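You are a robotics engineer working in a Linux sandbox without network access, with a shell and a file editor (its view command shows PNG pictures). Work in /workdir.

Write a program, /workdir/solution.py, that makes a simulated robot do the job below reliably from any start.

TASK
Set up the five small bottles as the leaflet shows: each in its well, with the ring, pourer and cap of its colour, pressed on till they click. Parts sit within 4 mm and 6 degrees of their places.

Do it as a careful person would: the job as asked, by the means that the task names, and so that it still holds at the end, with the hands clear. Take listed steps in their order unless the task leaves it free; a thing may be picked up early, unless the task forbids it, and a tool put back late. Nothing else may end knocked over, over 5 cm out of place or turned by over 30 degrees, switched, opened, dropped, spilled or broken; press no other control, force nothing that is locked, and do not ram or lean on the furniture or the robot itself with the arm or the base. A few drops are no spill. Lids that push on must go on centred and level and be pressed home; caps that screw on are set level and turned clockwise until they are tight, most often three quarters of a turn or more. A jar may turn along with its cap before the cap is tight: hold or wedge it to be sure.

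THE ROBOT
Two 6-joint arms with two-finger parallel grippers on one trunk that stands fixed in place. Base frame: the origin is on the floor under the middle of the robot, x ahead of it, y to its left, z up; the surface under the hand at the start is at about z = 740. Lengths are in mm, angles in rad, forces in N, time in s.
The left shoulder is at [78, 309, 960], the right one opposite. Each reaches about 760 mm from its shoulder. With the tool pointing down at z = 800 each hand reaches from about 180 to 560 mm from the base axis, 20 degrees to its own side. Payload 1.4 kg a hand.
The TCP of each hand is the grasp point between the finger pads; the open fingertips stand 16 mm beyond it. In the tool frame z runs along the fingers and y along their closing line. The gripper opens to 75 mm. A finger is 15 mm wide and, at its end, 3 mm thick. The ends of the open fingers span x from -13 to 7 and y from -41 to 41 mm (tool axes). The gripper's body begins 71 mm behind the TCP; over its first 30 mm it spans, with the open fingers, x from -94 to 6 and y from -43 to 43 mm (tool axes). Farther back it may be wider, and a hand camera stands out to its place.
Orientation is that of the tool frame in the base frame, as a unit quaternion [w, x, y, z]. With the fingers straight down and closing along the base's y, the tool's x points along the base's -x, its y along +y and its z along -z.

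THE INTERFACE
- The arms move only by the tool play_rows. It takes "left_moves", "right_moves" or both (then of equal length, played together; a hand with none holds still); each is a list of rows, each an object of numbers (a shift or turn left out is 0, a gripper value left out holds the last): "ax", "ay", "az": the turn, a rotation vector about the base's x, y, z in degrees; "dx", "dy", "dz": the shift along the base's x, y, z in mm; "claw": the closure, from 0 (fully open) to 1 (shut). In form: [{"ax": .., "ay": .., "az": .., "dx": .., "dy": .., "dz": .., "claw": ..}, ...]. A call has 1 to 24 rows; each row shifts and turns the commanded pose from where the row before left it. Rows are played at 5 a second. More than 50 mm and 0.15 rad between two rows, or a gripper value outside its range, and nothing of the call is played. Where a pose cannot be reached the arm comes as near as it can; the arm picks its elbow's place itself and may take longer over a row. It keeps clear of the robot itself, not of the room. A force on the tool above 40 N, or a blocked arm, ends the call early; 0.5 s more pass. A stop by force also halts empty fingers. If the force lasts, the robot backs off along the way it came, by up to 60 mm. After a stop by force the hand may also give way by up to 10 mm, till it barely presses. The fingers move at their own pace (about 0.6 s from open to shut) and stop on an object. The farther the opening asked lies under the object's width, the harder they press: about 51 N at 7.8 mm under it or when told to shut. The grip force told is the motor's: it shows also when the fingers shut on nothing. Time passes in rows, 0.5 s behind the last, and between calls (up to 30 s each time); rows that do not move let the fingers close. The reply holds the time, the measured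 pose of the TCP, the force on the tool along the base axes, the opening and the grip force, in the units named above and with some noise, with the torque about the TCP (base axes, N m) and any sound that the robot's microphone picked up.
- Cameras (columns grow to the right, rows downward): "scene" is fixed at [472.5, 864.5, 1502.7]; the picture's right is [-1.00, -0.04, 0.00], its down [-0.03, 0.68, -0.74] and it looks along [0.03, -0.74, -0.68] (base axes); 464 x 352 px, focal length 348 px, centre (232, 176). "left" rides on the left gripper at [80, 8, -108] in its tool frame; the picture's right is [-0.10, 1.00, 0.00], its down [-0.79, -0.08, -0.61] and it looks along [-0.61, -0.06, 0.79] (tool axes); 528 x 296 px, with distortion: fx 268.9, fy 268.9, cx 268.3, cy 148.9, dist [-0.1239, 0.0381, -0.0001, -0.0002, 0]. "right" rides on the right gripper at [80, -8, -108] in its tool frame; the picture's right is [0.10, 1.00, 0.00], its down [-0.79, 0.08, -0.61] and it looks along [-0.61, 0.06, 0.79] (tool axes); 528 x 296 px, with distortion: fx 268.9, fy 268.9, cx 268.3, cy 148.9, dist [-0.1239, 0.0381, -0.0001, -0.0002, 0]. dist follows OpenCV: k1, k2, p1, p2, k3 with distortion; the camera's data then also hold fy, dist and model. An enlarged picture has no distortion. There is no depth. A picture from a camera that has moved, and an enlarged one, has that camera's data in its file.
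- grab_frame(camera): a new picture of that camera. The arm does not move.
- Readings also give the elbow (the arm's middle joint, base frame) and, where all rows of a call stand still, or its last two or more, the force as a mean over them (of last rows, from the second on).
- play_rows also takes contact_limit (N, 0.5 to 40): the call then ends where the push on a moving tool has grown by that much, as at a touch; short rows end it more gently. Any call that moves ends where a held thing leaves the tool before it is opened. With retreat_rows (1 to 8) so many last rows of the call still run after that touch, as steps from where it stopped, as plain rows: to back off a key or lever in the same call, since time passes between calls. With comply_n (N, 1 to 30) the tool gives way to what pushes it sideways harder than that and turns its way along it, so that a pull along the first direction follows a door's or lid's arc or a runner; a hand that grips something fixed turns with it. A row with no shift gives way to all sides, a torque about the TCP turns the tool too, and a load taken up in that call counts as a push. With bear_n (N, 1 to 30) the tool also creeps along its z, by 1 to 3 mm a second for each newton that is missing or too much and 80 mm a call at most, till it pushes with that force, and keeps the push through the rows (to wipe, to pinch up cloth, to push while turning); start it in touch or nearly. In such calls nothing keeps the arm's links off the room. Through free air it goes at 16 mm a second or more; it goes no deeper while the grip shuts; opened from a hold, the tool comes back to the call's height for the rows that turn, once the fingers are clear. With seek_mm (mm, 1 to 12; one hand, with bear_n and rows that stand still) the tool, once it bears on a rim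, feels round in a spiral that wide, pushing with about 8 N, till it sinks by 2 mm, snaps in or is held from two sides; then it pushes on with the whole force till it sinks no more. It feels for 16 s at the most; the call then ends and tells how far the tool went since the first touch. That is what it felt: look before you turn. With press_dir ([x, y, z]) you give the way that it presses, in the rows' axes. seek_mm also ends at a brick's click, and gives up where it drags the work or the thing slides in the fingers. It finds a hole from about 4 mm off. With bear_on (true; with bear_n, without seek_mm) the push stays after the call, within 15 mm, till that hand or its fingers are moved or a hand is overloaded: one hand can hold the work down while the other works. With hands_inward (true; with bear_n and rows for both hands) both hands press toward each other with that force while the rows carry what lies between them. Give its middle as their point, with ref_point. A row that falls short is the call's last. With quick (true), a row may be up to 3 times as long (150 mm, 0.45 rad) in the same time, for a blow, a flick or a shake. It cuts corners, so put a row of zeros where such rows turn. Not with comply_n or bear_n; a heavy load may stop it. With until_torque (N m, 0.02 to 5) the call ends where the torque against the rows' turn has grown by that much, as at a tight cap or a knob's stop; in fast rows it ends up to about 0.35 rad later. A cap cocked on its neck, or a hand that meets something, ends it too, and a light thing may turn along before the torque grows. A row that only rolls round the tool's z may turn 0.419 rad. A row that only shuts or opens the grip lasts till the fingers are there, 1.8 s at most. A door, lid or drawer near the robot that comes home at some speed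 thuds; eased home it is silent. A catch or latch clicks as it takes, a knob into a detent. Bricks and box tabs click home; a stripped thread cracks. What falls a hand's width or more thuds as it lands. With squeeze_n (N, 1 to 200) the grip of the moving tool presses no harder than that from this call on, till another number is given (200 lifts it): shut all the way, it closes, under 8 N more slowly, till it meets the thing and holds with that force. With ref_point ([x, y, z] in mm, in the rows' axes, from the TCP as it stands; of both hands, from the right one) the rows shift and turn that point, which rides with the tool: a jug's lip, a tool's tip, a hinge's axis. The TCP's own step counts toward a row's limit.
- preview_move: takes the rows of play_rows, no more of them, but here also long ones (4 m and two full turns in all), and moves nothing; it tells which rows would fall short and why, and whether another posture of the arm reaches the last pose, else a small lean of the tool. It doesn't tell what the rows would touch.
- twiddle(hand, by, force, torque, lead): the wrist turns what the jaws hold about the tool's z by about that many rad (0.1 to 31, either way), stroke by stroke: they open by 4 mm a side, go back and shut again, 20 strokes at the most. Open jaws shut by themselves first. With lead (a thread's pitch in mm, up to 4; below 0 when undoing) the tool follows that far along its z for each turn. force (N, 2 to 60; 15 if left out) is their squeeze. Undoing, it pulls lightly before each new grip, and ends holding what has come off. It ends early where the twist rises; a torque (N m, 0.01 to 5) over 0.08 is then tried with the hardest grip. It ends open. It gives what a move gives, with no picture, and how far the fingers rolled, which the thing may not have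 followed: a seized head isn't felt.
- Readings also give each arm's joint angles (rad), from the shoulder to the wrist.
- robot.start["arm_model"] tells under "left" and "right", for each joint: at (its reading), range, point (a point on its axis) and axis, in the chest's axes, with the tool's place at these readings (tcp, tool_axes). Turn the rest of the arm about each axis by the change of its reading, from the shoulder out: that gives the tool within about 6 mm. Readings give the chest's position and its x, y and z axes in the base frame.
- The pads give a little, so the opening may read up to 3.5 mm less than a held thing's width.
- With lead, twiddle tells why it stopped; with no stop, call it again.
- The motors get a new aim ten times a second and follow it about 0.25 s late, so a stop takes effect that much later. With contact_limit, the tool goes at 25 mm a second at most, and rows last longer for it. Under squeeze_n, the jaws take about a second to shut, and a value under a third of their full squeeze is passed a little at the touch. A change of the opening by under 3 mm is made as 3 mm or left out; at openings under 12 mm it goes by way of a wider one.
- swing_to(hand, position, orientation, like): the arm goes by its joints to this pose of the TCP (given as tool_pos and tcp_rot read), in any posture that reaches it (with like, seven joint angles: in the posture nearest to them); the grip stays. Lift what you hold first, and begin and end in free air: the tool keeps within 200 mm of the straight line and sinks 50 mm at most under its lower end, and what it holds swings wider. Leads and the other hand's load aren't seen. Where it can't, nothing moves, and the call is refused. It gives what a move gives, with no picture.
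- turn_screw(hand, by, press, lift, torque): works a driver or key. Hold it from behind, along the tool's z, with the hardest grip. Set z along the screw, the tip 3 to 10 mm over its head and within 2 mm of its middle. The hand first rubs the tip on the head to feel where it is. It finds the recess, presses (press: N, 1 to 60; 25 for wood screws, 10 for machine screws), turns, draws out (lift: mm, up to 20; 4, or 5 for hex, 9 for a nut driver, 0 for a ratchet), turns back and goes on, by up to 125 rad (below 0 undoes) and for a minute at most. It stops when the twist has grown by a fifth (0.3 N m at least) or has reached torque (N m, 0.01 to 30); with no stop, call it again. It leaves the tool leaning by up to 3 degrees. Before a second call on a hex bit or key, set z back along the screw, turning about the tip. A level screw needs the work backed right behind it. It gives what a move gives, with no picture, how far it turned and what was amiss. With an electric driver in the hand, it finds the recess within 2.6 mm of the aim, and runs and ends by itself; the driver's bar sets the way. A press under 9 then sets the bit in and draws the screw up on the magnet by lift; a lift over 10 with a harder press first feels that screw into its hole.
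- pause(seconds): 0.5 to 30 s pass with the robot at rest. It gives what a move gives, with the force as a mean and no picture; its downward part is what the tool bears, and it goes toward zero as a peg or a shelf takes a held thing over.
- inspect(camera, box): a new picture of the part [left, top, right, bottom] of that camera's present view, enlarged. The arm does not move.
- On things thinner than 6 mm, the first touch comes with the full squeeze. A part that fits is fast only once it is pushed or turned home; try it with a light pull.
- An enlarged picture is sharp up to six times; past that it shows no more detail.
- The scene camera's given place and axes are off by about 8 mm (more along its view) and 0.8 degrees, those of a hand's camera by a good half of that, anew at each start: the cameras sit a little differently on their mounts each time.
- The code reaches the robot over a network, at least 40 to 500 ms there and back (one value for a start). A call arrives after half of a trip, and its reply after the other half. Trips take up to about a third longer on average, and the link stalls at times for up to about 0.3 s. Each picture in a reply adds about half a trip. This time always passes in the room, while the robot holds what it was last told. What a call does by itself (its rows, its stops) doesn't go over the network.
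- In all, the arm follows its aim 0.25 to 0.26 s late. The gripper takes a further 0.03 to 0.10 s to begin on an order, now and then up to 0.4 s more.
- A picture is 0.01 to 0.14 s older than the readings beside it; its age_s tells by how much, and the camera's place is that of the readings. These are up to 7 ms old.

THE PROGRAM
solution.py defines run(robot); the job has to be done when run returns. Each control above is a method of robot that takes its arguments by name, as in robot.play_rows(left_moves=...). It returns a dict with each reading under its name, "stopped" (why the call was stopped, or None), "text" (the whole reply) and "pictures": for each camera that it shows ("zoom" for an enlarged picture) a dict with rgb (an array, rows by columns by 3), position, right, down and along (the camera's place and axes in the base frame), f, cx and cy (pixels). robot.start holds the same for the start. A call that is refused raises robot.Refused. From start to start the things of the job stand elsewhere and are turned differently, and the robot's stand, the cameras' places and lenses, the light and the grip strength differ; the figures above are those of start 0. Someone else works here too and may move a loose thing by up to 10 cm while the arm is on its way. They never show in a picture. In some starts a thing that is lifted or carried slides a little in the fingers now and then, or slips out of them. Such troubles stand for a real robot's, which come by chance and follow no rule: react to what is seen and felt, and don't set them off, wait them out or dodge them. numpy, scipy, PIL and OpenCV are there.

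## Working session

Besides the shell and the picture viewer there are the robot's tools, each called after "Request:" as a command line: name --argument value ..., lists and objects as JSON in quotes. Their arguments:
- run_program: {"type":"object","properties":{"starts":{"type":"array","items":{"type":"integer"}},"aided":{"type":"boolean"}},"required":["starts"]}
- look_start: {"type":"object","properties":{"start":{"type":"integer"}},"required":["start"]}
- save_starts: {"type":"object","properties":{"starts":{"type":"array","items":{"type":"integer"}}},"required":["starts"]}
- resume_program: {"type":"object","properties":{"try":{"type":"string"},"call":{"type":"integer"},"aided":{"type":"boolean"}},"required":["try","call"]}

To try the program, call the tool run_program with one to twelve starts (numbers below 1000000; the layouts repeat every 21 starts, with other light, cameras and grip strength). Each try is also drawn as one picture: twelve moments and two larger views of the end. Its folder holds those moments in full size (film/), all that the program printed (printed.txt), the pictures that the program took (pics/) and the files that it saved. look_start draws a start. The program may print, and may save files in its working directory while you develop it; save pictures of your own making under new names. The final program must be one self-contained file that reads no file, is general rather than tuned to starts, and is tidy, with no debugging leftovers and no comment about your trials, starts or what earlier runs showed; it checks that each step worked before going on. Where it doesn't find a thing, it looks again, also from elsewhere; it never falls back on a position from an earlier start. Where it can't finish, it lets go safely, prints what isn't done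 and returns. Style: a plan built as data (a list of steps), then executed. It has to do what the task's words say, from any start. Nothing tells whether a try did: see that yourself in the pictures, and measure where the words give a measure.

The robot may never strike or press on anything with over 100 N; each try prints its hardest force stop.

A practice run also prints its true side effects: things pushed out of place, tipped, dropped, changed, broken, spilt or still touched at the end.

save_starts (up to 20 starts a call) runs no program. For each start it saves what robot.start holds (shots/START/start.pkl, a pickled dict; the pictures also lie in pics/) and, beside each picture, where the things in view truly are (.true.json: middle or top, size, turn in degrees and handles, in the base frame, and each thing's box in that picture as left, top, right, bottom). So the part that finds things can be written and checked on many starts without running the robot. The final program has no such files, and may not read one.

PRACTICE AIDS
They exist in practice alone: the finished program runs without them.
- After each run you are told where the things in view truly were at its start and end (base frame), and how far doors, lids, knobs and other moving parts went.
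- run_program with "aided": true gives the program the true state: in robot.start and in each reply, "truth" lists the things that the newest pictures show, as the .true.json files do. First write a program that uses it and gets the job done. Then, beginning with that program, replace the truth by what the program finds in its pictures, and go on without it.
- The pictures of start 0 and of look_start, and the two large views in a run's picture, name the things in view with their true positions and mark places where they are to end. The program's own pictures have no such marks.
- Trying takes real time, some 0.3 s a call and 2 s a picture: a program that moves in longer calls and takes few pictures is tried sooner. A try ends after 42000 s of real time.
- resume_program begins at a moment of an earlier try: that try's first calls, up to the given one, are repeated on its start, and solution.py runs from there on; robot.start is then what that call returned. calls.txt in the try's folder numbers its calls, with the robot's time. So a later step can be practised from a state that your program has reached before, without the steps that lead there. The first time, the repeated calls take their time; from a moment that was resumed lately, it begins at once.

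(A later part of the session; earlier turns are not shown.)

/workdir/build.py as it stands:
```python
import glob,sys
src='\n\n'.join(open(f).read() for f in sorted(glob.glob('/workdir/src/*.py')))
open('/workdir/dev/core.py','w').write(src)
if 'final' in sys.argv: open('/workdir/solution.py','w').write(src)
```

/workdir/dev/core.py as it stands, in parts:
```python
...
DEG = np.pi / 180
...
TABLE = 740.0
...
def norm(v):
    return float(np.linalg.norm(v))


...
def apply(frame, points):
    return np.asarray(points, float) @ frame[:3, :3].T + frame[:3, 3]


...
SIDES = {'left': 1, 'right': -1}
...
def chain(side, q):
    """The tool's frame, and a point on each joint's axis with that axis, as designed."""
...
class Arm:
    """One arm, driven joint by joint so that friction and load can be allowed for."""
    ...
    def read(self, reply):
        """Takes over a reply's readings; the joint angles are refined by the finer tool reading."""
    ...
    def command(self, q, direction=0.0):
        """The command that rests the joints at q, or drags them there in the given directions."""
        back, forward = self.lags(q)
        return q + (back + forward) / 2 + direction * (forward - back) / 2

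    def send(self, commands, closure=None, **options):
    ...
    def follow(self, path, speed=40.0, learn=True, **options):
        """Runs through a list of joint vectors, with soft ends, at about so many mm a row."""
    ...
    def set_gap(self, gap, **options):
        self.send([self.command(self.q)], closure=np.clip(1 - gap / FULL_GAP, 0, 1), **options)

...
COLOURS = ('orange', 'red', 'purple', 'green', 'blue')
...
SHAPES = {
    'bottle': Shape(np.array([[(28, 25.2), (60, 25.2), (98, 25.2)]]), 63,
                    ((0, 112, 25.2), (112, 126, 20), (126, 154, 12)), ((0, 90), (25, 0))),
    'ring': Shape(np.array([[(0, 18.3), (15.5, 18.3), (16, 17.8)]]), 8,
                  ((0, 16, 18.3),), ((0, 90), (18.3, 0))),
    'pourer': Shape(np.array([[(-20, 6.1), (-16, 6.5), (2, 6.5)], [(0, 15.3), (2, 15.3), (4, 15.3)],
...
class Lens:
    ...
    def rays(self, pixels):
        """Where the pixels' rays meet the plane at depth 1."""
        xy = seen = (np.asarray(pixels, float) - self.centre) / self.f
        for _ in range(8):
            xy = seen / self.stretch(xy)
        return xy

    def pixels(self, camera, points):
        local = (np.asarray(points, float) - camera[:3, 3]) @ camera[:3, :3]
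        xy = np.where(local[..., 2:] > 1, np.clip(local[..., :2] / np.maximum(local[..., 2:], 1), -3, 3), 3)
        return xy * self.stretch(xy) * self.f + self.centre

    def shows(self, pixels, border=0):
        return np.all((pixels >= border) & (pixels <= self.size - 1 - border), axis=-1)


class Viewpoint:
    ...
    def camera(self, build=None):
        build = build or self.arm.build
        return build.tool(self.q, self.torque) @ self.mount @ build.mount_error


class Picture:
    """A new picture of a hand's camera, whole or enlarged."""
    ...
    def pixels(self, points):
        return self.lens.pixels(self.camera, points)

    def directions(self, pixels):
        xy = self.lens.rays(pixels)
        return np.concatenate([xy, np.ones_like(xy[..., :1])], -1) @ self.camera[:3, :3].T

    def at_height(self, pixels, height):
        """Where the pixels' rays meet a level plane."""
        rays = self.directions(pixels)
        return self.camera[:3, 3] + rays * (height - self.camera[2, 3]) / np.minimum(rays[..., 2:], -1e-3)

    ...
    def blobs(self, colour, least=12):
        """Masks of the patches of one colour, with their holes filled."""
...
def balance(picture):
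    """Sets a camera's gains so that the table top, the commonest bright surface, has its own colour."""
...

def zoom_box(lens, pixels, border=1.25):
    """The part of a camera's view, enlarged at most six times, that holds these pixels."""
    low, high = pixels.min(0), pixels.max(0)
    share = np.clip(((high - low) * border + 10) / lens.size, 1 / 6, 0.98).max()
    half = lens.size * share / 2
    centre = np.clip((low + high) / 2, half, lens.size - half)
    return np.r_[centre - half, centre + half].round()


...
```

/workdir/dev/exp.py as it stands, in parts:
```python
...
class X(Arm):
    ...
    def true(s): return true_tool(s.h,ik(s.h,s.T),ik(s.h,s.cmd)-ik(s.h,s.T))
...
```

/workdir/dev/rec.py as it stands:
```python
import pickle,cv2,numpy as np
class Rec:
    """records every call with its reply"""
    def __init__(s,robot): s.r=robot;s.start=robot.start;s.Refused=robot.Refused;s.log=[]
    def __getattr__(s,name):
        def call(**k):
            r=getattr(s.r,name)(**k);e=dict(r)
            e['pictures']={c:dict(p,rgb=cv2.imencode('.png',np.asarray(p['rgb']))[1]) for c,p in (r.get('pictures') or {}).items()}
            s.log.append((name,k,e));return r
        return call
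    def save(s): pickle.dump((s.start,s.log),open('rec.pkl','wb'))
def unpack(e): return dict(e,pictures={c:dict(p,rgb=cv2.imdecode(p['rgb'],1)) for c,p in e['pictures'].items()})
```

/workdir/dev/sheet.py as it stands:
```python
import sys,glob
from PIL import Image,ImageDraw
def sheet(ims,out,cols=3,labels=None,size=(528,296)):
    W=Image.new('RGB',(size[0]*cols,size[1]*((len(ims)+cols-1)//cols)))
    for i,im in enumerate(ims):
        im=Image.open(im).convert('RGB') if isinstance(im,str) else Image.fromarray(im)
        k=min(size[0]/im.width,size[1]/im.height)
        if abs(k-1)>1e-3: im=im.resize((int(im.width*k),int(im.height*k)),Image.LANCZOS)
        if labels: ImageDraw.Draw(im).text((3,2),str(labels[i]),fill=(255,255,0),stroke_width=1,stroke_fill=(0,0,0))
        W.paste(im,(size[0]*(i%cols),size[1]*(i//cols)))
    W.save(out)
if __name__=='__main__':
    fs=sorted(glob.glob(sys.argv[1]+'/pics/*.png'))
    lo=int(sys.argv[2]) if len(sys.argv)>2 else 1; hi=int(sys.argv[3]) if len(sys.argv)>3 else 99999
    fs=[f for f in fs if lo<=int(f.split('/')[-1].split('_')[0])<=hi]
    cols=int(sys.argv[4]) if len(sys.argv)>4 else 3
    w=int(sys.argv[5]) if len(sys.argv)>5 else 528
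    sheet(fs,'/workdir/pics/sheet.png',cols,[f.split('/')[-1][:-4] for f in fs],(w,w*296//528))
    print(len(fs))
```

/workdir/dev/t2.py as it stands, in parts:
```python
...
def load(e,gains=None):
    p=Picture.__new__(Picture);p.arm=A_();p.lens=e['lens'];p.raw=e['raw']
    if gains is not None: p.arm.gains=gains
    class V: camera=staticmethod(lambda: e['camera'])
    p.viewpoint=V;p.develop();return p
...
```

View /workdir/pics/sheet.png

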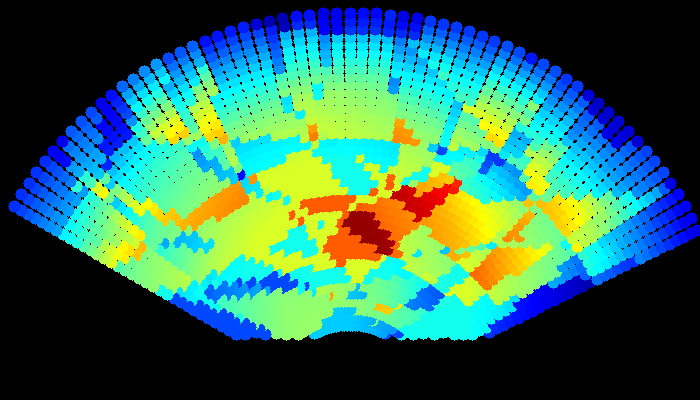

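```bash
cd /workdir && python3 - <<'E'
import sys;sys.path.insert(0,'dev')
from core import *
import pickle
np.set_printoptions(precision=0,suppress=True,linewidth=200)
for i in range(20):
    s=pickle.load(open(f'shots/{i}/start.pkl','rb'))
    print(i,np.array(s['left_tool_pos']),np.delete(s['left_joint angles'],2)/DEG,np.array(s['right_tool_pos']),np.delete(s['right_joint angles'],2)/DEG)
print(chain(1,np.array([-55,-15,108,69,90,0])*DEG)[0])
E
cat > src/d_scene.py <<'E'
# ---------------------------------------------------------------- what is on the table

# Postures from which one arm sees all that it can reach, high above the bottles; from the inside out.
SURVEY = np.array([(49, 25, 59, 72, 112, 8), (37, 4, 97, 72, 77, 83), (23, 32, 66, 76, 96, -14),
                   (16, -3, 102, 72, 100, 31), (5, 9, 81, 80, 98, -16), (4, 4, 98, 72, 96, -35),
                   (-3, 6, 94, 49, 92, 3), (-9, 8, 98, 71, 77, 40), (-28, -2, 123, 1, 84, 67),
                   (-30, 21, 75, 79, 92, -47), (-32, 16, 79, 77, 85, 0), (-52, 24, 68, 77, 100, -85)]) * DEG
PARK = np.array([-55, -15, 104, 66, 90, 0]) * DEG


def enlargements(whole, colours):
    """Yields (colour, picture, mask) for the coloured patches of a picture, the small ones enlarged."""
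    tile, small = whole.lens.size / 3, []
    for colour in colours:
        for mask in whole.blobs(colour):
            left, top, width, height = cv2.boundingRect(mask)
            box = np.array([(left, top), (left + width, top + height)])
            spot = whole.at_height(box.mean(0), TABLE + 10)
            reach = norm(spot - whole.camera[:3, 3])
            if not whole.lens.shows(box, 2).all() or reach > 950 or mask.sum() * (reach / whole.lens.f) ** 2 < 120:
                continue
            if np.any(box[1] - box[0] > 0.7 * tile):
                yield colour, whole, mask
            else:
                small.append((colour, box))
    while small:
        def inside(corner):
            return [item for item in small if np.all((item[1] >= corner + 1) & (item[1] <= corner + tile - 1))]

        corners = [np.clip((a[0, 0] - 5, b[0, 1] - 5), 0, whole.lens.size - tile).round() for _, a in small for _, b in small]
        group = max(map(inside, corners), key=len) or small[:1]
        small = [item for item in small if not any(item is member for member in group)]
        zoom = Picture(whole.arm, zoom_box(whole.lens, np.vstack([box for _, box in group]), 1.1, 4))
        for colour in {colour for colour, _ in group}:
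            for mask in zoom.blobs(colour, 100):
                pixel = whole.pixels(zoom.camera[:3, 3] + 300 * zoom.directions(np.argwhere(mask).mean(0)[::-1]))
                if any(own == colour and np.all((box[0] <= pixel) & (pixel <= box[1])) for own, box in group):
                    yield colour, zoom, mask
E
python3 - <<'E'
import re
p='/workdir/src/c_vision.py';s=open(p).read()
s=s.replace('''def zoom_box(lens, pixels, border=1.25):
    """The part of a camera's view, enlarged at most six times, that holds these pixels."""''','''def zoom_box(lens, pixels, border=1.25, most=6):
    """The part of a camera's view, enlarged at most so many times, that holds these pixels."""''').replace("lens.size, 1 / 6, 0.98)","lens.size, 1 / most, 0.98)")
open(p,'w').write(s)
E
python3 build.py
cat > solution.py <<'E'
import sys;sys.path.insert(0,'/workdir/dev')
from core import *
from rec import Rec
import time
def run(robot):
    robot=Rec(robot);t0=time.time()
    try: go(robot)
    finally: robot.save();print('real',time.time()-t0)
def go(robot):
    A={h:Arm(robot,h) for h in SIDES}
    A['right'].follow([PARK])
    for a in A.values():
        for k,q in enumerate(SURVEY):
            a.follow([q]);a.send([a.command(a.q)])
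            w=Picture(a)
            if k==0: balance(w)
            n=len(list(enlargements(w,COLOURS)))
            if k%2==0: Picture(a,zoom_box(a.lens,a.lens.pixels(a.mount,[(7,-39,15),(7,39,15)]),1.2))
            if k==6:
                a.set_gap(20);Picture(a,zoom_box(a.lens,a.lens.pixels(a.mount,[(7,-39,15),(7,39,15)]),1.2));a.set_gap(75)
        a.follow([PARK])
E
```

```text
0 [ 280.  439. 1016.] [-28.   6.  90.  84.  91. -27.] [ 327. -222.  963.] [14. 10. 97. 72. 90. 14.]
1 [249. 478. 962.] [-37.   5. 104.  71.  91. -37.] [322. -95. 964.] [34. 21. 83. 75. 91. 34.]
2 [232. 501. 962.] [-42.   5. 104.  71.  91. -42.] [ 316. -101.  964.] [34. 21. 84. 76. 91. 34.]
3 [293. 415. 988.] [-23.   6.  96.  78.  90. -23.] [ 278. -186. 1015.] [23.  3. 94. 83. 89. 23.]
4 [ 282.  173. 1022.] [25.  6. 89. 86. 89. 25.] [ 253. -100. 1007.] [40.  8. 90. 81. 89. 40.]
5 [276. 448. 962.] [-29.   6. 103.  72.  91. -29.] [ 346. -190.  964.] [18. 16. 90. 74. 89. 18.]
6 [295. 406. 961.] [-20.   6. 102.  72.  91. -20.] [ 331. -216.  963.] [15. 11. 96. 72. 89. 15.]
7 [ 254.   97. 1019.] [40.  9. 86. 85. 89. 40.] [ 299. -148.  963.] [28. 10. 97. 72. 89. 28.]
8 [296. 409. 961.] [-21.   6. 102.  72.  91. -20.] [ 289. -270.  963.] [  6.   0. 108.  71.  89.   6.]
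9 [300. 147. 997.] [28. 11. 89. 80. 89. 28.] [ 307. -127.  964.] [30. 14. 92. 73. 89. 30.]
10 [238. 488. 962.] [-40.   5. 104.  72.  91. -39.] [ 269.  -70. 1018.] [43. 14. 79. 84. 90. 42.]
11 [ 311.  242. 1000.] [11.  6. 94. 80. 89. 11.] [273. -12. 986.] [48. 25. 72. 82. 90. 48.]
12 [276.  13. 964.] [48. 25. 78. 76. 91. 48.] [ 273. -285.  962.] [  3.  -3. 112.  71.  89.   3.]
13 [ 286.  431. 1001.] [-25.   6.  94.  80.  91. -25.] [ 320. -231.  988.] [12.  8. 94. 77. 89. 12.]
14 [284. 425. 961.] [-25.   6. 103.  72.  90. -25.] [ 337. -206.  964.] [16. 13. 94. 73. 89. 16.]
15 [288. 423. 963.] [-24.   7. 101.  73.  90. -24.] [ 282. -173. 1022.] [25.  6. 88. 86. 90. 25.]
16 [314. 239. 996.] [11.  7. 94. 79. 89. 11.] [272. -40. 964.] [46. 20. 85. 75. 90. 45.]
17 [316. 106. 964.] [33. 18. 87. 74. 89. 32.] [ 363. -246.  964.] [ 9. 17. 89. 74. 89.  8.]
18 [309. 370. 961.] [-13.   7. 102.  72.  91. -13.] [ 297. -292.  963.] [  1.   2. 107.  71.  89.   1.]
19 [271.  51. 988.] [45. 18. 82. 79. 91. 44.] [ 292. -265.  998.] [  7.   1. 100.  79.  89.   7.]
[[  -1.   -1.    0.  193.]
 [  -1.    1.    0.  490.]
 [  -0.    0.   -1. 1020.]
 [   0.    0.    0.    1.]]
```

Request:
run_program --starts '[0]'

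```text
start 0: the program ran to its end; ended at 118 s after 158 calls; force stops 0; side effects: none; picture: runs/031_start0/film.png
truly, at the start (base frame, mm): small vodka bottle middle [493.0, -267.0, 817.0], turned 54.0 degrees; orange neck ring middle [729.0, 266.0, 748.0], turned 53.0 degrees; small schnapps bottle middle [478.0, 210.0, 817.0], turned 88.0 degrees; red neck ring middle [790.0, 394.0, 748.0], turned -34.0 degrees; small puree bottle middle [563.0, -225.0, 817.0], turned 180.0 degrees; purple neck ring middle [382.0, 52.0, 748.0], turned -104.0 degrees; small cordial bottle middle [584.0, 357.0, 817.0], turned 92.0 degrees; green neck ring middle [443.0, 374.0, 748.0], turned -179.0 degrees; small syrup bottle middle [551.0, 459.0, 817.0], turned -14.0 degrees; blue neck ring middle [436.0, 114.0, 748.0], turned -150.0 degrees; orange pourer middle [269.0, -133.0, 752.0], turned 102.0 degrees; orange dust cap middle [728.0, 338.0, 749.0], turned 66.0 degrees; red pourer middle [337.0, -302.0, 753.0], turned 111.0 degrees; red dust cap middle [490.0, 65.0, 749.0], turned 176.0 degrees; purple pourer middle [499.0, -152.0, 753.0], turned -172.0 degrees; purple dust cap middle [452.0, 491.0, 749.0], turned 74.0 degrees
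truly, at the end (base frame, mm): small vodka bottle middle [493.0, -267.0, 817.0], turned 54.0 degrees; orange neck ring middle [729.0, 266.0, 748.0], turned 53.0 degrees; small schnapps bottle middle [478.0, 210.0, 817.0], turned 88.0 degrees; red neck ring middle [790.0, 394.0, 748.0], turned -34.0 degrees; small puree bottle middle [563.0, -225.0, 817.0], turned 180.0 degrees; purple neck ring middle [382.0, 52.0, 748.0], turned -104.0 degrees; small cordial bottle middle [584.0, 357.0, 817.0], turned 92.0 degrees; green neck ring middle [443.0, 374.0, 748.0], turned -179.0 degrees; small syrup bottle middle [551.0, 459.0, 817.0], turned -14.0 degrees; blue neck ring middle [436.0, 114.0, 748.0], turned -150.0 degrees; orange pourer middle [269.0, -133.0, 752.0], turned 102.0 degrees; orange dust cap middle [728.0, 338.0, 749.0], turned 66.0 degrees; red pourer middle [337.0, -302.0, 753.0], turned 111.0 degrees; purple pourer middle [499.0, -152.0, 753.0], turned -172.0 degrees; purple dust cap middle [452.0, 491.0, 749.0], turned 74.0 degrees; green pourer middle [359.0, -49.0, 752.0], turned 7.0 degrees
real 78.49397230148315
```

```bash
cd /workdir && du -sh runs/031_start0; head -c 1500 runs/031_start0/calls.txt; python3 - <<'E'
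import sys,glob;sys.path.insert(0,'dev')
from sheet import sheet
fs=sorted(glob.glob('runs/031_start0/pics/*_left.png')+glob.glob('runs/031_start0/pics/*_right.png'))[2:]
sheet(fs,'pics/sheet.png',4,[f.split('/')[-1] for f in fs],(440,247))
E
```

```text
49M	runs/031_start0
1 3.0 s play_rows
2 6.5 s play_rows
3 7.3 s play_rows
4 7.3 s grab_frame
5 7.5 s inspect
6 7.6 s inspect
7 7.7 s inspect
8 11.5 s play_rows
9 12.2 s play_rows
10 12.3 s grab_frame
11 12.4 s inspect
12 12.5 s inspect
13 12.6 s inspect
14 12.7 s inspect
15 12.8 s inspect
16 16.4 s play_rows
17 17.2 s play_rows
18 17.3 s grab_frame
19 17.4 s inspect
20 17.5 s inspect
21 17.6 s inspect
22 17.7 s inspect
23 17.8 s inspect
24 20.4 s play_rows
25 21.1 s play_rows
26 21.2 s grab_frame
27 21.3 s inspect
28 21.4 s inspect
29 21.5 s inspect
30 21.6 s inspect
31 24.1 s play_rows
32 24.8 s play_rows
33 24.9 s grab_frame
34 25.0 s inspect
35 25.1 s inspect
36 25.2 s inspect
37 25.3 s inspect
38 25.4 s inspect
39 25.5 s inspect
40 27.1 s play_rows
41 27.9 s play_rows
42 27.9 s grab_frame
43 28.1 s inspect
44 28.2 s inspect
45 28.3 s inspect
46 28.4 s inspect
47 28.5 s inspect
48 31.1 s play_rows
49 31.9 s play_rows
50 31.9 s grab_frame
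51 32.0 s inspect
52 32.1 s inspect
53 33.5 s play_rows
54 33.5 s inspect
55 34.8 s play_rows
56 37.4 s play_rows
57 38.2 s play_rows
58 38.2 s grab_frame
59 38.3 s inspect
60 38.4 s inspect
61 41.6 s play_rows
62 42.4 s play_rows
63 42.6 s grab_frame
64 42.8 s inspect
65 47.4 s play_rows
66 48.1 s play_rows
67 48.2 s grab_frame
68 48.3 s inspect
69 48.4 s inspect
70 48.5 s inspect
71 51.1 s play_rows
72 51.9 s play_rows
73 52.0 s grab_frame
74 52.0 s inspect
75 52.2 s inspect
76 52.3 s inspect
77 55.7 s play_rows
78 56.5 s play_rows
79 56.5 s grab_frame
80 5
```

View /workdir/pics/sheet.png

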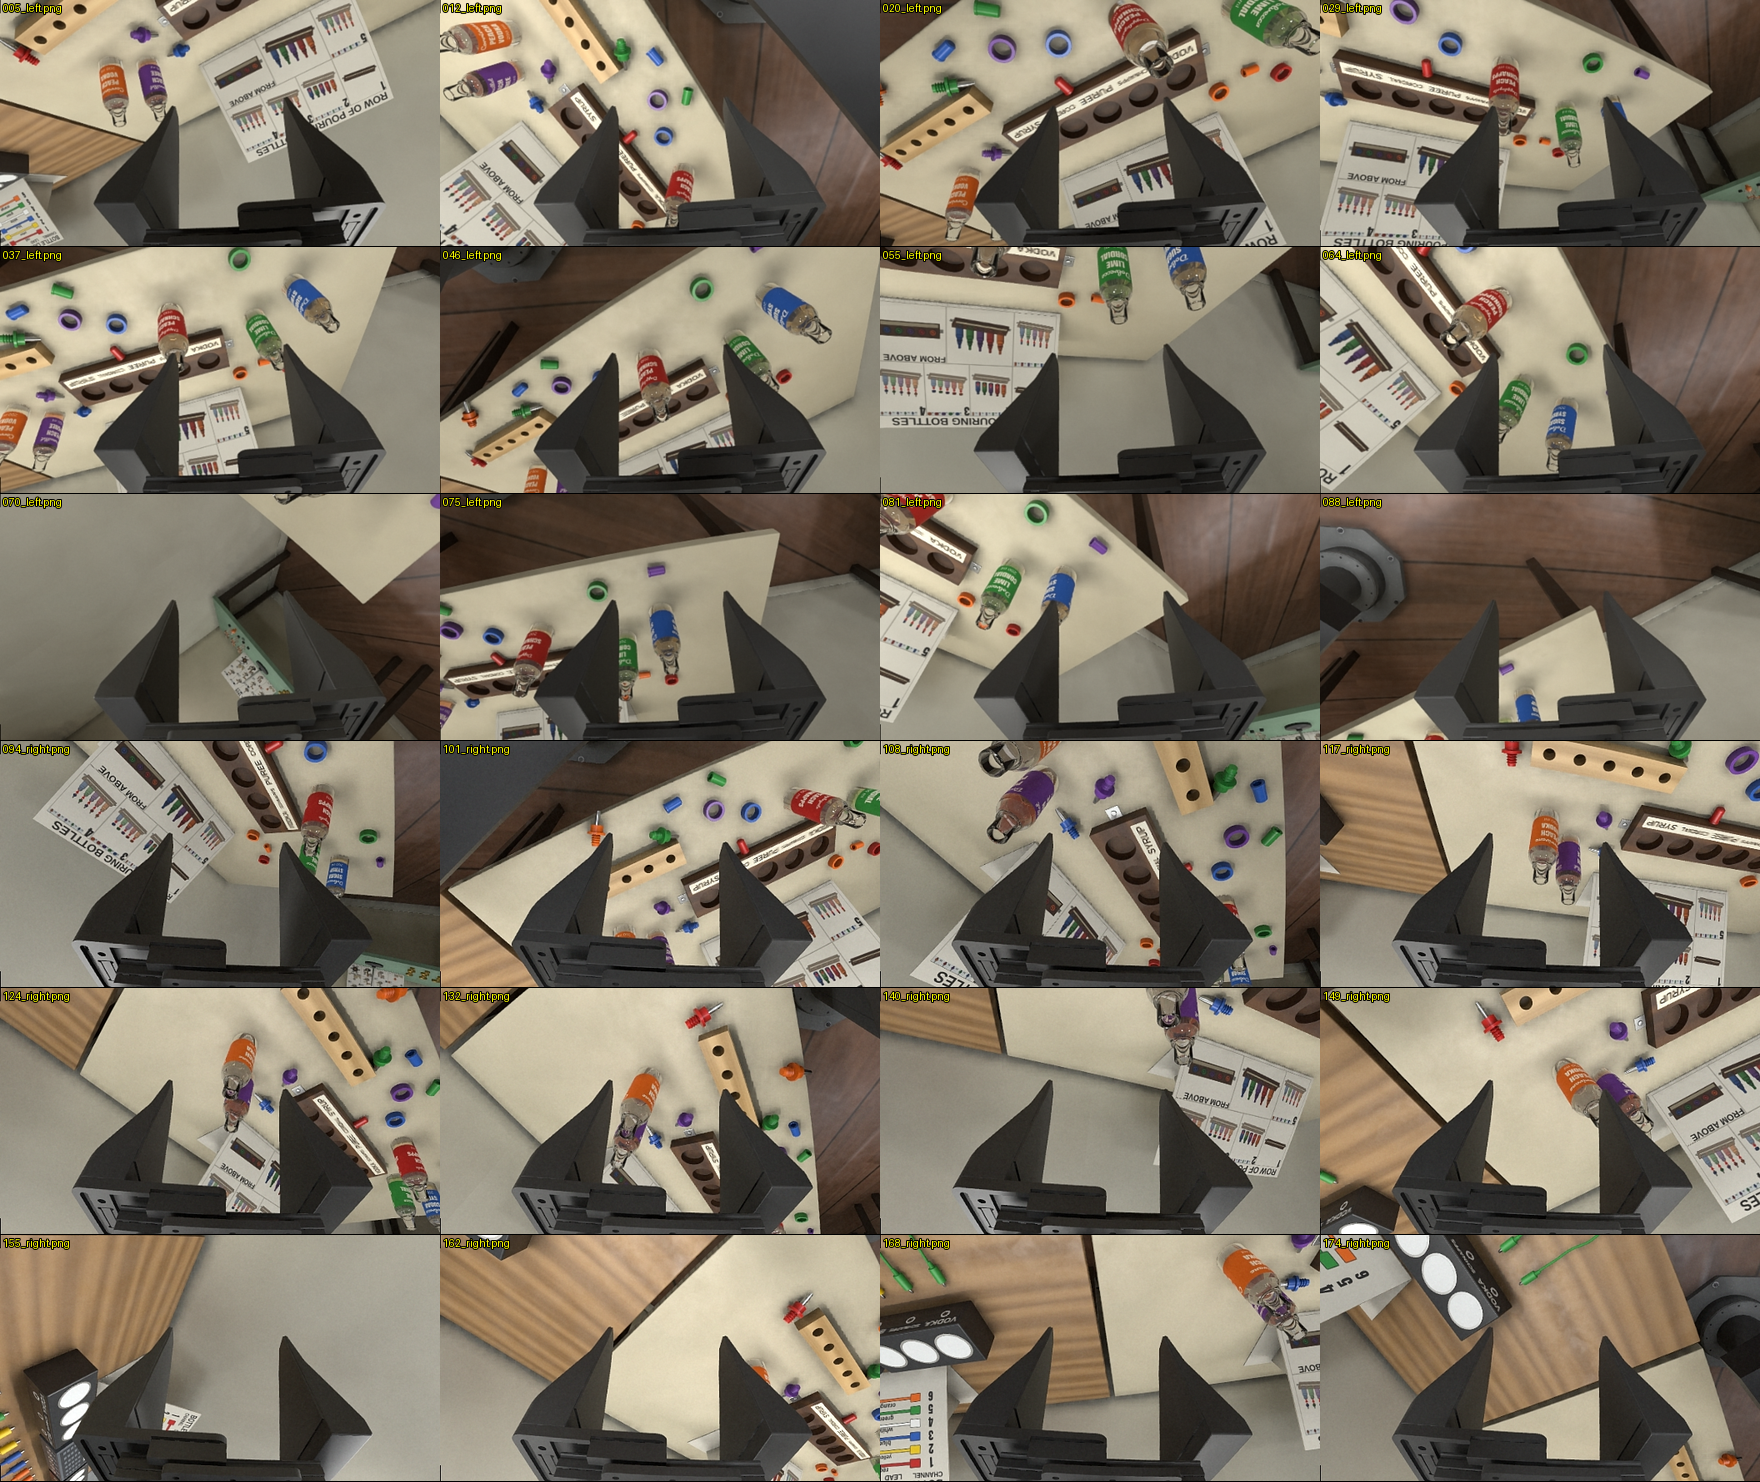

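Request:
run_program --starts '[1,5,7,10,12,14,17]'

```text
start 1: the program ran to its end; ended at 209 s after 162 calls; force stops 0; side effects: none; picture: runs/032_start1/film.png
truly, at the start (base frame, mm): small vodka bottle middle [486.0, -243.0, 817.0], turned -44.0 degrees; orange neck ring middle [455.0, 228.0, 748.0], turned 133.0 degrees; small schnapps bottle middle [440.0, 337.0, 817.0], turned 8.0 degrees; red neck ring middle [651.0, 580.0, 748.0], turned 92.0 degrees; small puree bottle middle [325.0, 62.0, 817.0], turned 103.0 degrees; purple neck ring middle [620.0, -113.0, 748.0], turned -10.0 degrees; small cordial bottle middle [500.0, 511.0, 817.0], turned 53.0 degrees; green neck ring middle [420.0, 450.0, 748.0], turned 138.0 degrees; small syrup bottle middle [771.0, 411.0, 817.0], turned -146.0 degrees; blue neck ring middle [478.0, 399.0, 748.0], turned 134.0 degrees; orange pourer middle [287.0, -41.0, 753.0], turned -149.0 degrees; orange dust cap middle [361.0, 187.0, 749.0], turned -58.0 degrees; red pourer middle [379.0, -268.0, 753.0], turned 45.0 degrees; red dust cap middle [556.0, 398.0, 749.0], turned -101.0 degrees; purple pourer middle [454.0, 41.0, 753.0], turned -113.0 degrees; purple dust cap middle [509.0, 261.0, 749.0], turned 140.0 degrees
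truly, at the end (base frame, mm): small vodka bottle middle [486.0, -243.0, 817.0], turned -44.0 degrees; orange neck ring middle [455.0, 228.0, 748.0], turned 133.0 degrees; small schnapps bottle middle [440.0, 337.0, 817.0], turned 8.0 degrees; red neck ring middle [651.0, 580.0, 748.0], turned 92.0 degrees; small puree bottle middle [325.0, 62.0, 817.0], turned 103.0 degrees; purple neck ring middle [620.0, -113.0, 748.0], turned -10.0 degrees; small cordial bottle middle [500.0, 511.0, 817.0], turned 53.0 degrees; green neck ring middle [420.0, 450.0, 748.0], turned 138.0 degrees; small syrup bottle middle [771.0, 411.0, 817.0], turned -146.0 degrees; blue neck ring middle [478.0, 399.0, 748.0], turned 134.0 degrees; orange pourer middle [287.0, -41.0, 753.0], turned -149.0 degrees; orange dust cap middle [361.0, 187.0, 749.0], turned -58.0 degrees; red pourer middle [379.0, -268.0, 753.0], turned 45.0 degrees; red dust cap middle [556.0, 398.0, 749.0], turned -101.0 degrees; purple pourer middle [454.0, 41.0, 753.0], turned -113.0 degrees; purple dust cap middle [509.0, 261.0, 749.0], turned 140.0 degrees
real 154.87045741081238

start 5: the program ran to its end; ended at 135 s after 166 calls; force stops 0; side effects: none; picture: runs/032_start5/film.png
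truly, at the start (base frame, mm): small vodka bottle middle [527.0, -216.0, 817.0], turned 52.0 degrees; orange neck ring middle [392.0, 333.0, 748.0], turned -40.0 degrees; small schnapps bottle middle [400.0, 221.0, 817.0], turned 111.0 degrees; red neck ring middle [500.0, 427.0, 748.0], turned 136.0 degrees; small puree bottle middle [601.0, -100.0, 817.0], turned -75.0 degrees; purple neck ring middle [468.0, 316.0, 748.0], turned 56.0 degrees; small cordial bottle middle [463.0, 662.0, 817.0], turned -141.0 degrees; green neck ring middle [599.0, 454.0, 748.0], turned 141.0 degrees; small syrup bottle middle [702.0, 361.0, 817.0], turned 127.0 degrees; blue neck ring middle [422.0, 515.0, 748.0], turned -45.0 degrees; orange pourer middle [468.0, -166.0, 753.0], turned -10.0 degrees; orange dust cap middle [649.0, 289.0, 749.0], turned -113.0 degrees; red pourer middle [383.0, -238.0, 752.0], turned 111.0 degrees; red dust cap middle [311.0, 243.0, 749.0], turned -7.0 degrees; purple pourer middle [306.0, 72.0, 752.0], turned -175.0 degrees; purple dust cap middle [275.0, 99.0, 749.0], turned 39.0 degrees
truly, at the end (base frame, mm): small vodka bottle middle [527.0, -216.0, 817.0], turned 52.0 degrees; orange neck ring middle [392.0, 333.0, 748.0], turned -40.0 degrees; small schnapps bottle middle [400.0, 221.0, 817.0], turned 111.0 degrees; red neck ring middle [500.0, 427.0, 748.0], turned 136.0 degrees; small puree bottle middle [601.0, -100.0, 817.0], turned -75.0 degrees; purple neck ring middle [468.0, 316.0, 748.0], turned 56.0 degrees; small cordial bottle middle [463.0, 662.0, 817.0], turned -141.0 degrees; green neck ring middle [599.0, 454.0, 748.0], turned 141.0 degrees; small syrup bottle middle [702.0, 361.0, 817.0], turned 127.0 degrees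; blue neck ring middle [422.0, 515.0, 748.0], turned -45.0 degrees; orange pourer middle [468.0, -166.0, 753.0], turned -10.0 degrees; orange dust cap middle [649.0, 289.0, 749.0], turned -113.0 degrees; red pourer middle [383.0, -238.0, 752.0], turned 111.0 degrees; red dust cap middle [311.0, 243.0, 749.0], turned -7.0 degrees; purple pourer middle [306.0, 72.0, 752.0], turned -175.0 degrees; purple dust cap middle [275.0, 99.0, 749.0], turned 39.0 degrees
real 115.65581464767456

start 7: the program ran to its end; ended at 116 s after 159 calls; force stops 0; side effects: none; picture: runs/032_start7/film.png
truly, at the start (base frame, mm): small vodka bottle middle [326.0, -298.0, 817.0], turned -44.0 degrees; orange neck ring middle [366.0, 106.0, 748.0], turned -3.0 degrees; small schnapps bottle middle [581.0, 584.0, 817.0], turned 47.0 degrees; red neck ring middle [464.0, 630.0, 748.0], turned 107.0 degrees; small puree bottle middle [568.0, -210.0, 817.0], turned -123.0 degrees; purple neck ring middle [279.0, 128.0, 748.0], turned -116.0 degrees; small cordial bottle middle [355.0, 315.0, 817.0], turned 102.0 degrees; green neck ring middle [397.0, 382.0, 748.0], turned -152.0 degrees; small syrup bottle middle [687.0, 418.0, 817.0], turned 103.0 degrees; blue neck ring middle [525.0, -95.0, 748.0], turned -72.0 degrees; orange pourer middle [461.0, -134.0, 752.0], turned -39.0 degrees; orange dust cap middle [590.0, 418.0, 749.0], turned -12.0 degrees; red pourer middle [402.0, -235.0, 753.0], turned 25.0 degrees; red dust cap middle [428.0, 272.0, 749.0], turned -179.0 degrees; purple pourer middle [228.0, -91.0, 753.0], turned 43.0 degrees; purple dust cap middle [309.0, 206.0, 749.0], turned 119.0 degrees
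truly, at the end (base frame, mm): small vodka bottle middle [326.0, -298.0, 817.0], turned -44.0 degrees; orange neck ring middle [366.0, 106.0, 748.0], turned -3.0 degrees; small schnapps bottle middle [581.0, 584.0, 817.0], turned 47.0 degrees; red neck ring middle [464.0, 630.0, 748.0], turned 107.0 degrees; small puree bottle middle [568.0, -210.0, 817.0], turned -123.0 degrees; purple neck ring middle [279.0, 128.0, 748.0], turned -116.0 degrees; small cordial bottle middle [355.0, 315.0, 817.0], turned 102.0 degrees; green neck ring middle [397.0, 382.0, 748.0], turned -152.0 degrees; small syrup bottle middle [687.0, 418.0, 817.0], turned 103.0 degrees; blue neck ring middle [525.0, -95.0, 748.0], turned -72.0 degrees; orange pourer middle [461.0, -134.0, 752.0], turned -39.0 degrees; orange dust cap middle [590.0, 418.0, 749.0], turned -12.0 degrees; red pourer middle [402.0, -235.0, 753.0], turned 25.0 degrees; red dust cap middle [428.0, 272.0, 749.0], turned -179.0 degrees; purple pourer middle [228.0, -91.0, 753.0], turned 43.0 degrees; purple dust cap middle [309.0, 206.0, 749.0], turned 119.0 degrees
real 105.62282943725586

start 10: the program ran to its end; ended at 191 s after 154 calls; force stops 0; side effects: none; picture: runs/032_start10/film.png
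truly, at the start (base frame, mm): small vodka bottle middle [384.0, -113.0, 817.0], turned -104.0 degrees; orange neck ring middle [300.0, 249.0, 748.0], turned 154.0 degrees; small schnapps bottle middle [678.0, 533.0, 817.0], turned 84.0 degrees; red neck ring middle [449.0, 682.0, 748.0], turned -54.0 degrees; small puree bottle middle [438.0, -36.0, 817.0], turned -96.0 degrees; purple neck ring middle [374.0, 295.0, 748.0], turned 175.0 degrees; small cordial bottle middle [536.0, 640.0, 817.0], turned 168.0 degrees; green neck ring middle [357.0, 216.0, 748.0], turned -132.0 degrees; small syrup bottle middle [429.0, 417.0, 817.0], turned 56.0 degrees; blue neck ring middle [325.0, 380.0, 748.0], turned 35.0 degrees; orange pourer middle [230.0, 44.0, 753.0], turned -113.0 degrees; orange dust cap middle [400.0, 541.0, 749.0], turned -95.0 degrees; red pourer middle [535.0, -6.0, 752.0], turned -41.0 degrees; red dust cap middle [612.0, 435.0, 749.0], turned 118.0 degrees; purple pourer middle [511.0, 289.0, 776.0], turned 77.0 degrees; purple dust cap middle [598.0, 339.0, 749.0], turned -121.0 degrees
truly, at the end (base frame, mm): small vodka bottle middle [384.0, -113.0, 817.0], turned -104.0 degrees; orange neck ring middle [300.0, 249.0, 748.0], turned 154.0 degrees; small schnapps bottle middle [678.0, 533.0, 817.0], turned 84.0 degrees; red neck ring middle [449.0, 682.0, 748.0], turned -54.0 degrees; small puree bottle middle [438.0, -36.0, 817.0], turned -96.0 degrees; purple neck ring middle [374.0, 295.0, 748.0], turned 175.0 degrees; small cordial bottle middle [536.0, 640.0, 817.0], turned 168.0 degrees; green neck ring middle [357.0, 216.0, 748.0], turned -132.0 degrees; small syrup bottle middle [429.0, 417.0, 817.0], turned 56.0 degrees; blue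 neck ring middle [325.0, 380.0, 748.0], turned 35.0 degrees; orange dust cap middle [400.0, 541.0, 749.0], turned -95.0 degrees; red pourer middle [535.0, -6.0, 752.0], turned -41.0 degrees; red dust cap middle [612.0, 435.0, 749.0], turned 118.0 degrees; purple pourer middle [511.0, 289.0, 776.0], turned 77.0 degrees; purple dust cap middle [598.0, 339.0, 749.0], turned -121.0 degrees; green pourer middle [485.0, -147.0, 753.0], turned -162.0 degrees
real 138.23986339569092

start 12: the program ran to its end; ended at 134 s after 156 calls; force stops 0; side effects: none; picture: runs/032_start12/film.png
truly, at the start (base frame, mm): small vodka bottle middle [560.0, -301.0, 817.0], turned -156.0 degrees; orange neck ring middle [403.0, 61.0, 748.0], turned -80.0 degrees; small schnapps bottle middle [410.0, 328.0, 817.0], turned 69.0 degrees; red neck ring middle [547.0, 416.0, 748.0], turned -110.0 degrees; small puree bottle middle [481.0, -241.0, 817.0], turned 13.0 degrees; purple neck ring middle [291.0, -20.0, 748.0], turned -137.0 degrees; small cordial bottle middle [660.0, 218.0, 817.0], turned 153.0 degrees; green neck ring middle [362.0, 260.0, 748.0], turned 143.0 degrees; small syrup bottle middle [557.0, 246.0, 817.0], turned 117.0 degrees; blue neck ring middle [471.0, 279.0, 748.0], turned 162.0 degrees; orange pourer middle [264.0, -125.0, 753.0], turned -85.0 degrees; orange dust cap middle [429.0, 150.0, 749.0], turned -168.0 degrees; red pourer middle [487.0, -453.0, 753.0], turned 20.0 degrees; red dust cap middle [308.0, 78.0, 749.0], turned -149.0 degrees; purple pourer middle [205.0, -240.0, 753.0], turned -25.0 degrees; purple dust cap middle [376.0, 173.0, 749.0], turned -69.0 degrees
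truly, at the end (base frame, mm): small vodka bottle middle [560.0, -301.0, 817.0], turned -156.0 degrees; orange neck ring middle [403.0, 61.0, 748.0], turned -80.0 degrees; small schnapps bottle middle [410.0, 328.0, 817.0], turned 69.0 degrees; red neck ring middle [547.0, 416.0, 748.0], turned -110.0 degrees; small puree bottle middle [481.0, -241.0, 817.0], turned 13.0 degrees; purple neck ring middle [291.0, -20.0, 748.0], turned -137.0 degrees; small cordial bottle middle [660.0, 218.0, 817.0], turned 153.0 degrees; green neck ring middle [362.0, 260.0, 748.0], turned 143.0 degrees; small syrup bottle middle [557.0, 246.0, 817.0], turned 117.0 degrees; blue neck ring middle [471.0, 279.0, 748.0], turned 162.0 degrees; orange pourer middle [264.0, -125.0, 753.0], turned -85.0 degrees; orange dust cap middle [429.0, 150.0, 749.0], turned -168.0 degrees; red pourer middle [487.0, -453.0, 753.0], turned 20.0 degrees; red dust cap middle [308.0, 78.0, 749.0], turned -149.0 degrees; purple pourer middle [205.0, -240.0, 753.0], turned -25.0 degrees; purple dust cap middle [376.0, 173.0, 749.0], turned -69.0 degrees
real 112.13435196876526

start 14: the program ran to its end; ended at 125 s after 169 calls; force stops 0; side effects: none; picture: runs/032_start14/film.png
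truly, at the start (base frame, mm): small vodka bottle middle [472.0, -245.0, 817.0], turned -64.0 degrees; orange neck ring middle [434.0, 390.0, 748.0], turned -24.0 degrees; small schnapps bottle middle [437.0, 557.0, 817.0], turned -16.0 degrees; red neck ring middle [465.0, 470.0, 748.0], turned 87.0 degrees; small puree bottle middle [564.0, -321.0, 817.0], turned 41.0 degrees; purple neck ring middle [382.0, 106.0, 748.0], turned 7.0 degrees; small cordial bottle middle [567.0, 410.0, 817.0], turned 26.0 degrees; green neck ring middle [648.0, 273.0, 748.0], turned -152.0 degrees; small syrup bottle middle [532.0, 318.0, 817.0], turned 76.0 degrees; blue neck ring middle [420.0, 169.0, 748.0], turned -18.0 degrees; orange pourer middle [502.0, 95.0, 776.0], turned -27.0 degrees; orange dust cap middle [392.0, 297.0, 749.0], turned -128.0 degrees; red pourer middle [391.0, -309.0, 753.0], turned -167.0 degrees; red dust cap middle [476.0, -156.0, 749.0], turned -104.0 degrees; purple pourer middle [288.0, 6.0, 752.0], turned 86.0 degrees; purple dust cap middle [362.0, 235.0, 749.0], turned -129.0 degrees
truly, at the end (base frame, mm): small vodka bottle middle [472.0, -245.0, 817.0], turned -64.0 degrees; orange neck ring middle [434.0, 390.0, 748.0], turned -24.0 degrees; small schnapps bottle middle [437.0, 557.0, 817.0], turned -16.0 degrees; red neck ring middle [465.0, 470.0, 748.0], turned 87.0 degrees; small puree bottle middle [564.0, -321.0, 817.0], turned 41.0 degrees; purple neck ring middle [382.0, 106.0, 748.0], turned 7.0 degrees; small cordial bottle middle [567.0, 410.0, 817.0], turned 26.0 degrees; green neck ring middle [648.0, 273.0, 748.0], turned -152.0 degrees; small syrup bottle middle [532.0, 318.0, 817.0], turned 76.0 degrees; blue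 neck ring middle [420.0, 169.0, 748.0], turned -18.0 degrees; orange pourer middle [502.0, 95.0, 776.0], turned -27.0 degrees; orange dust cap middle [392.0, 297.0, 749.0], turned -128.0 degrees; red pourer middle [391.0, -309.0, 753.0], turned -167.0 degrees; red dust cap middle [476.0, -156.0, 749.0], turned -104.0 degrees; purple pourer middle [288.0, 6.0, 752.0], turned 86.0 degrees; purple dust cap middle [362.0, 235.0, 749.0], turned -129.0 degrees
real 112.01430892944336

start 17: the program ran to its end; ended at 137 s after 161 calls; force stops 0; side effects: none; picture: runs/032_start17/film.png
truly, at the start (base frame, mm): small vodka bottle middle [541.0, -329.0, 817.0], turned -122.0 degrees; orange neck ring middle [453.0, 222.0, 748.0], turned -167.0 degrees; small schnapps bottle middle [690.0, 456.0, 817.0], turned 51.0 degrees; red neck ring middle [563.0, 302.0, 748.0], turned -59.0 degrees; small puree bottle middle [494.0, -228.0, 817.0], turned -83.0 degrees; purple neck ring middle [348.0, 169.0, 748.0], turned 91.0 degrees; small cordial bottle middle [423.0, 328.0, 817.0], turned -74.0 degrees; green neck ring middle [536.0, 403.0, 748.0], turned -120.0 degrees; small syrup bottle middle [677.0, 306.0, 817.0], turned -13.0 degrees; blue neck ring middle [395.0, 117.0, 748.0], turned 7.0 degrees; orange pourer middle [569.0, -400.0, 753.0], turned 145.0 degrees; orange dust cap middle [490.0, 283.0, 749.0], turned -34.0 degrees; red pourer middle [413.0, -176.0, 753.0], turned -143.0 degrees; red dust cap middle [273.0, -51.0, 749.0], turned -156.0 degrees; purple dust cap middle [631.0, 237.0, 749.0], turned -174.0 degrees; green pourer middle [585.0, -176.0, 753.0], turned 76.0 degrees
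truly, at the end (base frame, mm): small vodka bottle middle [541.0, -329.0, 817.0], turned -122.0 degrees; orange neck ring middle [453.0, 222.0, 748.0], turned -167.0 degrees; small schnapps bottle middle [690.0, 456.0, 817.0], turned 51.0 degrees; red neck ring middle [563.0, 302.0, 748.0], turned -59.0 degrees; small puree bottle middle [494.0, -228.0, 817.0], turned -83.0 degrees; purple neck ring middle [348.0, 169.0, 748.0], turned 91.0 degrees; small cordial bottle middle [423.0, 328.0, 817.0], turned -74.0 degrees; green neck ring middle [536.0, 403.0, 748.0], turned -120.0 degrees; small syrup bottle middle [677.0, 306.0, 817.0], turned -13.0 degrees; blue neck ring middle [395.0, 117.0, 748.0], turned 7.0 degrees; orange pourer middle [569.0, -400.0, 753.0], turned 145.0 degrees; orange dust cap middle [490.0, 283.0, 749.0], turned -34.0 degrees; red pourer middle [413.0, -176.0, 753.0], turned -143.0 degrees; red dust cap middle [273.0, -51.0, 749.0], turned -156.0 degrees; purple pourer middle [266.0, -345.0, 753.0], turned -87.0 degrees; purple dust cap middle [631.0, 237.0, 749.0], turned -174.0 degrees
real 116.26631593704224
```

```bash
cd /workdir; ls runs | tail -8; ls runs/031_start0
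```

```text
031_start0
032_start1
032_start10
032_start12
032_start14
032_start17
032_start5
032_start7
calls.txt
film
film.png
pics
printed.txt
rec.pkl
solution.py
```

```bash
cd /workdir && cat > dev/off.py <<'E'
import sys;sys.path.insert(0,'/workdir/dev')
from core import *
import pickle,glob,json,time
from rec import unpack
from sheet import sheet
np.set_printoptions(precision=2,suppress=True,linewidth=200)
NAMES=dict(zip(('vodka','schnapps','puree','cordial','syrup'),COLOURS))
def key(n):
    w=n.split()
    return (w[-1],NAMES[w[1]] if w[-1]=='bottle' else w[0])
def truth(i):
    T={}
    for f in glob.glob(f'/workdir/shots/{i%21}/pics/*.true.json'):
        for t in json.load(open(f))['things']:
            if t['name'].split()[-1] in SHAPES: T[key(t['name'])]=t
    return T
class Play:
    """serves recorded pictures: set .at to index of a grab_frame; inspect gives the best matching recorded zoom"""
    def __init__(s,run):
        s.start,s.log=pickle.load(open(run+'/rec.pkl','rb'))
    def grab_frame(s,camera): return unpack(s.log[s.at][2])
    def zooms(s):
        k=s.at+1
        while k<len(s.log) and s.log[k][0]=='inspect': yield k;k+=1
    def inspect(s,camera,box):
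        k=s.force if s.force is not None else min(s.zooms(),key=lambda k:np.abs(np.array(s.log[k][1]['box'])-box).sum())
        return unpack(s.log[k][2])
    force=None
    def views(s,A):
        for k,(n,kw,r) in enumerate(s.log):
            if n=='play_rows':
                for a in A.values(): a.read(r)
            if n=='grab_frame': s.at=k;yield A[kw['camera']]
RUNS={int(r.split('start')[1]):r for r in glob.glob('/workdir/runs/03[12]_start*')}
E
cat > dev/t5.py <<'E'
from off import *
def tips(value,guess,r):
    lab,n=ndimage.label(cv2.morphologyEx((value<100).astype(np.uint8),cv2.MORPH_OPEN,np.ones((3,3))));out=[]
    for g in guess:
        l=lab[int(min(g[1]+3*r,value.shape[0]-1)),:];us=np.flatnonzero(l);l=l[us[np.abs(us-g[0]).argmin()]]
        m=(lab==l);m[:,:max(0,int(g[0]-2*r))]=0;m[:,int(g[0]+2*r):]=0
        top=np.flatnonzero(m.any(1))[0];out.append([np.flatnonzero(m[top+2]).mean(),top-.5])
    return np.array(out)
ims=[]
for i,run in sorted(RUNS.items()):
    rb=Play(run);A={h:Arm(rb,h) for h in SIDES}
    for h,a in A.items():
        box=zoom_box(a.lens,a.lens.pixels(a.mount,[(7,-39,15),(7,39,15)]),1.2).astype(int).tolist();P={75:[],20:[]}
        for k,(n,kw,r) in enumerate(rb.log):
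            if n=='play_rows': a.read(r)
            if n=='inspect' and kw['camera']==h and kw['box']==box: rb.force=k;p=Picture(a,box);P[75 if a.gap>50 else 20].append((p,a.gap))
        V=np.max([p.image for p,g in P[75]],0);out=[]
        for p,g,v in ((P[75][0][0],np.mean([g for _,g in P[75]]),V),(*P[20][0],P[20][0][0].image)):
            w=g/2+1.5;gs=p.lens.pixels(a.mount,[[7,-w,15],[7,w,15]])
            try: t=tips(v.max(2),gs,p.lens.f/150*3);r=p.lens.rays(t);out.append((g,r))
            except Exception as e: out.append((g,np.zeros((2,2))))
            if i in(0,1): im=np.clip(v,0,255).astype(np.uint8);[cv2.circle(im,tuple(x.round().astype(int).tolist()),2,(255,0,0)) for x in t];ims.append(im)
        (g1,r1),(g2,r2)=out;s1,s2=norm(r1[1]-r1[0]),norm(r2[1]-r2[0]);d=(g1-g2)/(s1-s2)
        mid=np.r_[r1.mean(0),1]*d;print(i,h,g1,g2,'depth %.1f extra %.2f'%(d,s1*d-g1),apply(a.mount,mid),apply(a.mount,np.r_[r2.mean(0),1]*d))
sheet(ims,'pics/sheet.png',4,size=(440,247))
E
cd dev && python3 t5.py 2>&1 | tail -20 || true; cd ..; ls pics | head -3
```

```text
7 left 74.83333333333333 19.9 depth 137.6 extra 3.47 [ 7.72  3.73 10.35] [ 7.77  3.23 10.35]
7 right 74.89999999999999 19.6 depth 145.0 extra 3.37 [10.1  -0.09 21.56] [10.24  0.57 21.62]
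10 left 74.86666666666667 20.3 depth 142.2 extra 3.22 [ 3.4   3.87 13.09] [ 3.46  3.25 13.09]
10 right 75.0 20.5 depth 141.8 extra 3.04 [ 7.79 -5.78 16.06] [ 7.78 -5.11 16.01]
12 left 74.89999999999999 20.1 depth 147.2 extra 3.04 [ 1.99 -1.94 17.94] [ 2.03 -2.33 17.94]
12 right 74.89999999999999 20.5 depth 137.5 extra 3.31 [10.32  2.03 12.23] [10.5   3.07 12.28]
14 left 74.89999999999999 20.5 depth 140.6 extra 3.12 [ 5.97  2.   12.99] [ 6.17  1.55 13.11]
14 right 74.76666666666667 20.2 depth 144.2 extra 4.41 [10.67  4.31 20.82] [12.77 -5.5  23.18]
17 left 75.0 19.5 depth 140.9 extra 3.12 [ 6.78  3.24 13.98] [ 6.9   2.78 14.04]
17 right 75.0 19.5 depth 150.5 extra 7.32 [ 4.81 -2.67 24.64] [ 5.06 -3.41 24.89]
Traceback (most recent call last):
  File "/workdir/dev/t5.py", line 25, in <module>
    sheet(ims,'pics/sheet.png',4,size=(440,247))
    ~~~~~^^^^^^^^^^^^^^^^^^^^^^^^^^^^^^^^^^^^^^^
  File "/workdir/dev/sheet.py", line 11, in sheet
    W.save(out)
    ~~~~~~^^^^^
FileNotFoundError: [Errno 2] No such file or directory: 'pics/sheet.png'
scenes0.png
scenes1.png
scenes2.png
```

```bash
cd /workdir && python3 dev/t5.py 2>&1 | head -6
```

```text
0 left 75.10000000000001 20.0 depth 149.0 extra 2.82 [ 0.16  3.45 19.38] [ 0.39  3.57 19.56]
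0 right 74.89999999999999 19.4 depth 134.6 extra -4.75 [11.2   0.91  9.26] [12.72 -1.81 10.64]
1 left 75.10000000000001 19.7 depth 146.2 extra 3.48 [ 2.99  1.63 18.01] [ 3.04  1.14 18.01]
1 right 75.10000000000001 20.4 depth 137.9 extra 3.33 [ 5.27 -3.41  9.55] [ 5.33 -2.76  9.55]
5 left 74.76666666666667 19.8 depth 121.4 extra -5.94 [16.22 -2.32 -3.66] [14.39  0.6  -4.85]
5 right 74.89999999999999 19.8 depth 136.8 extra 3.11 [ 7.93 -4.89 10.2 ] [ 8.16 -4.87 10.37]
```

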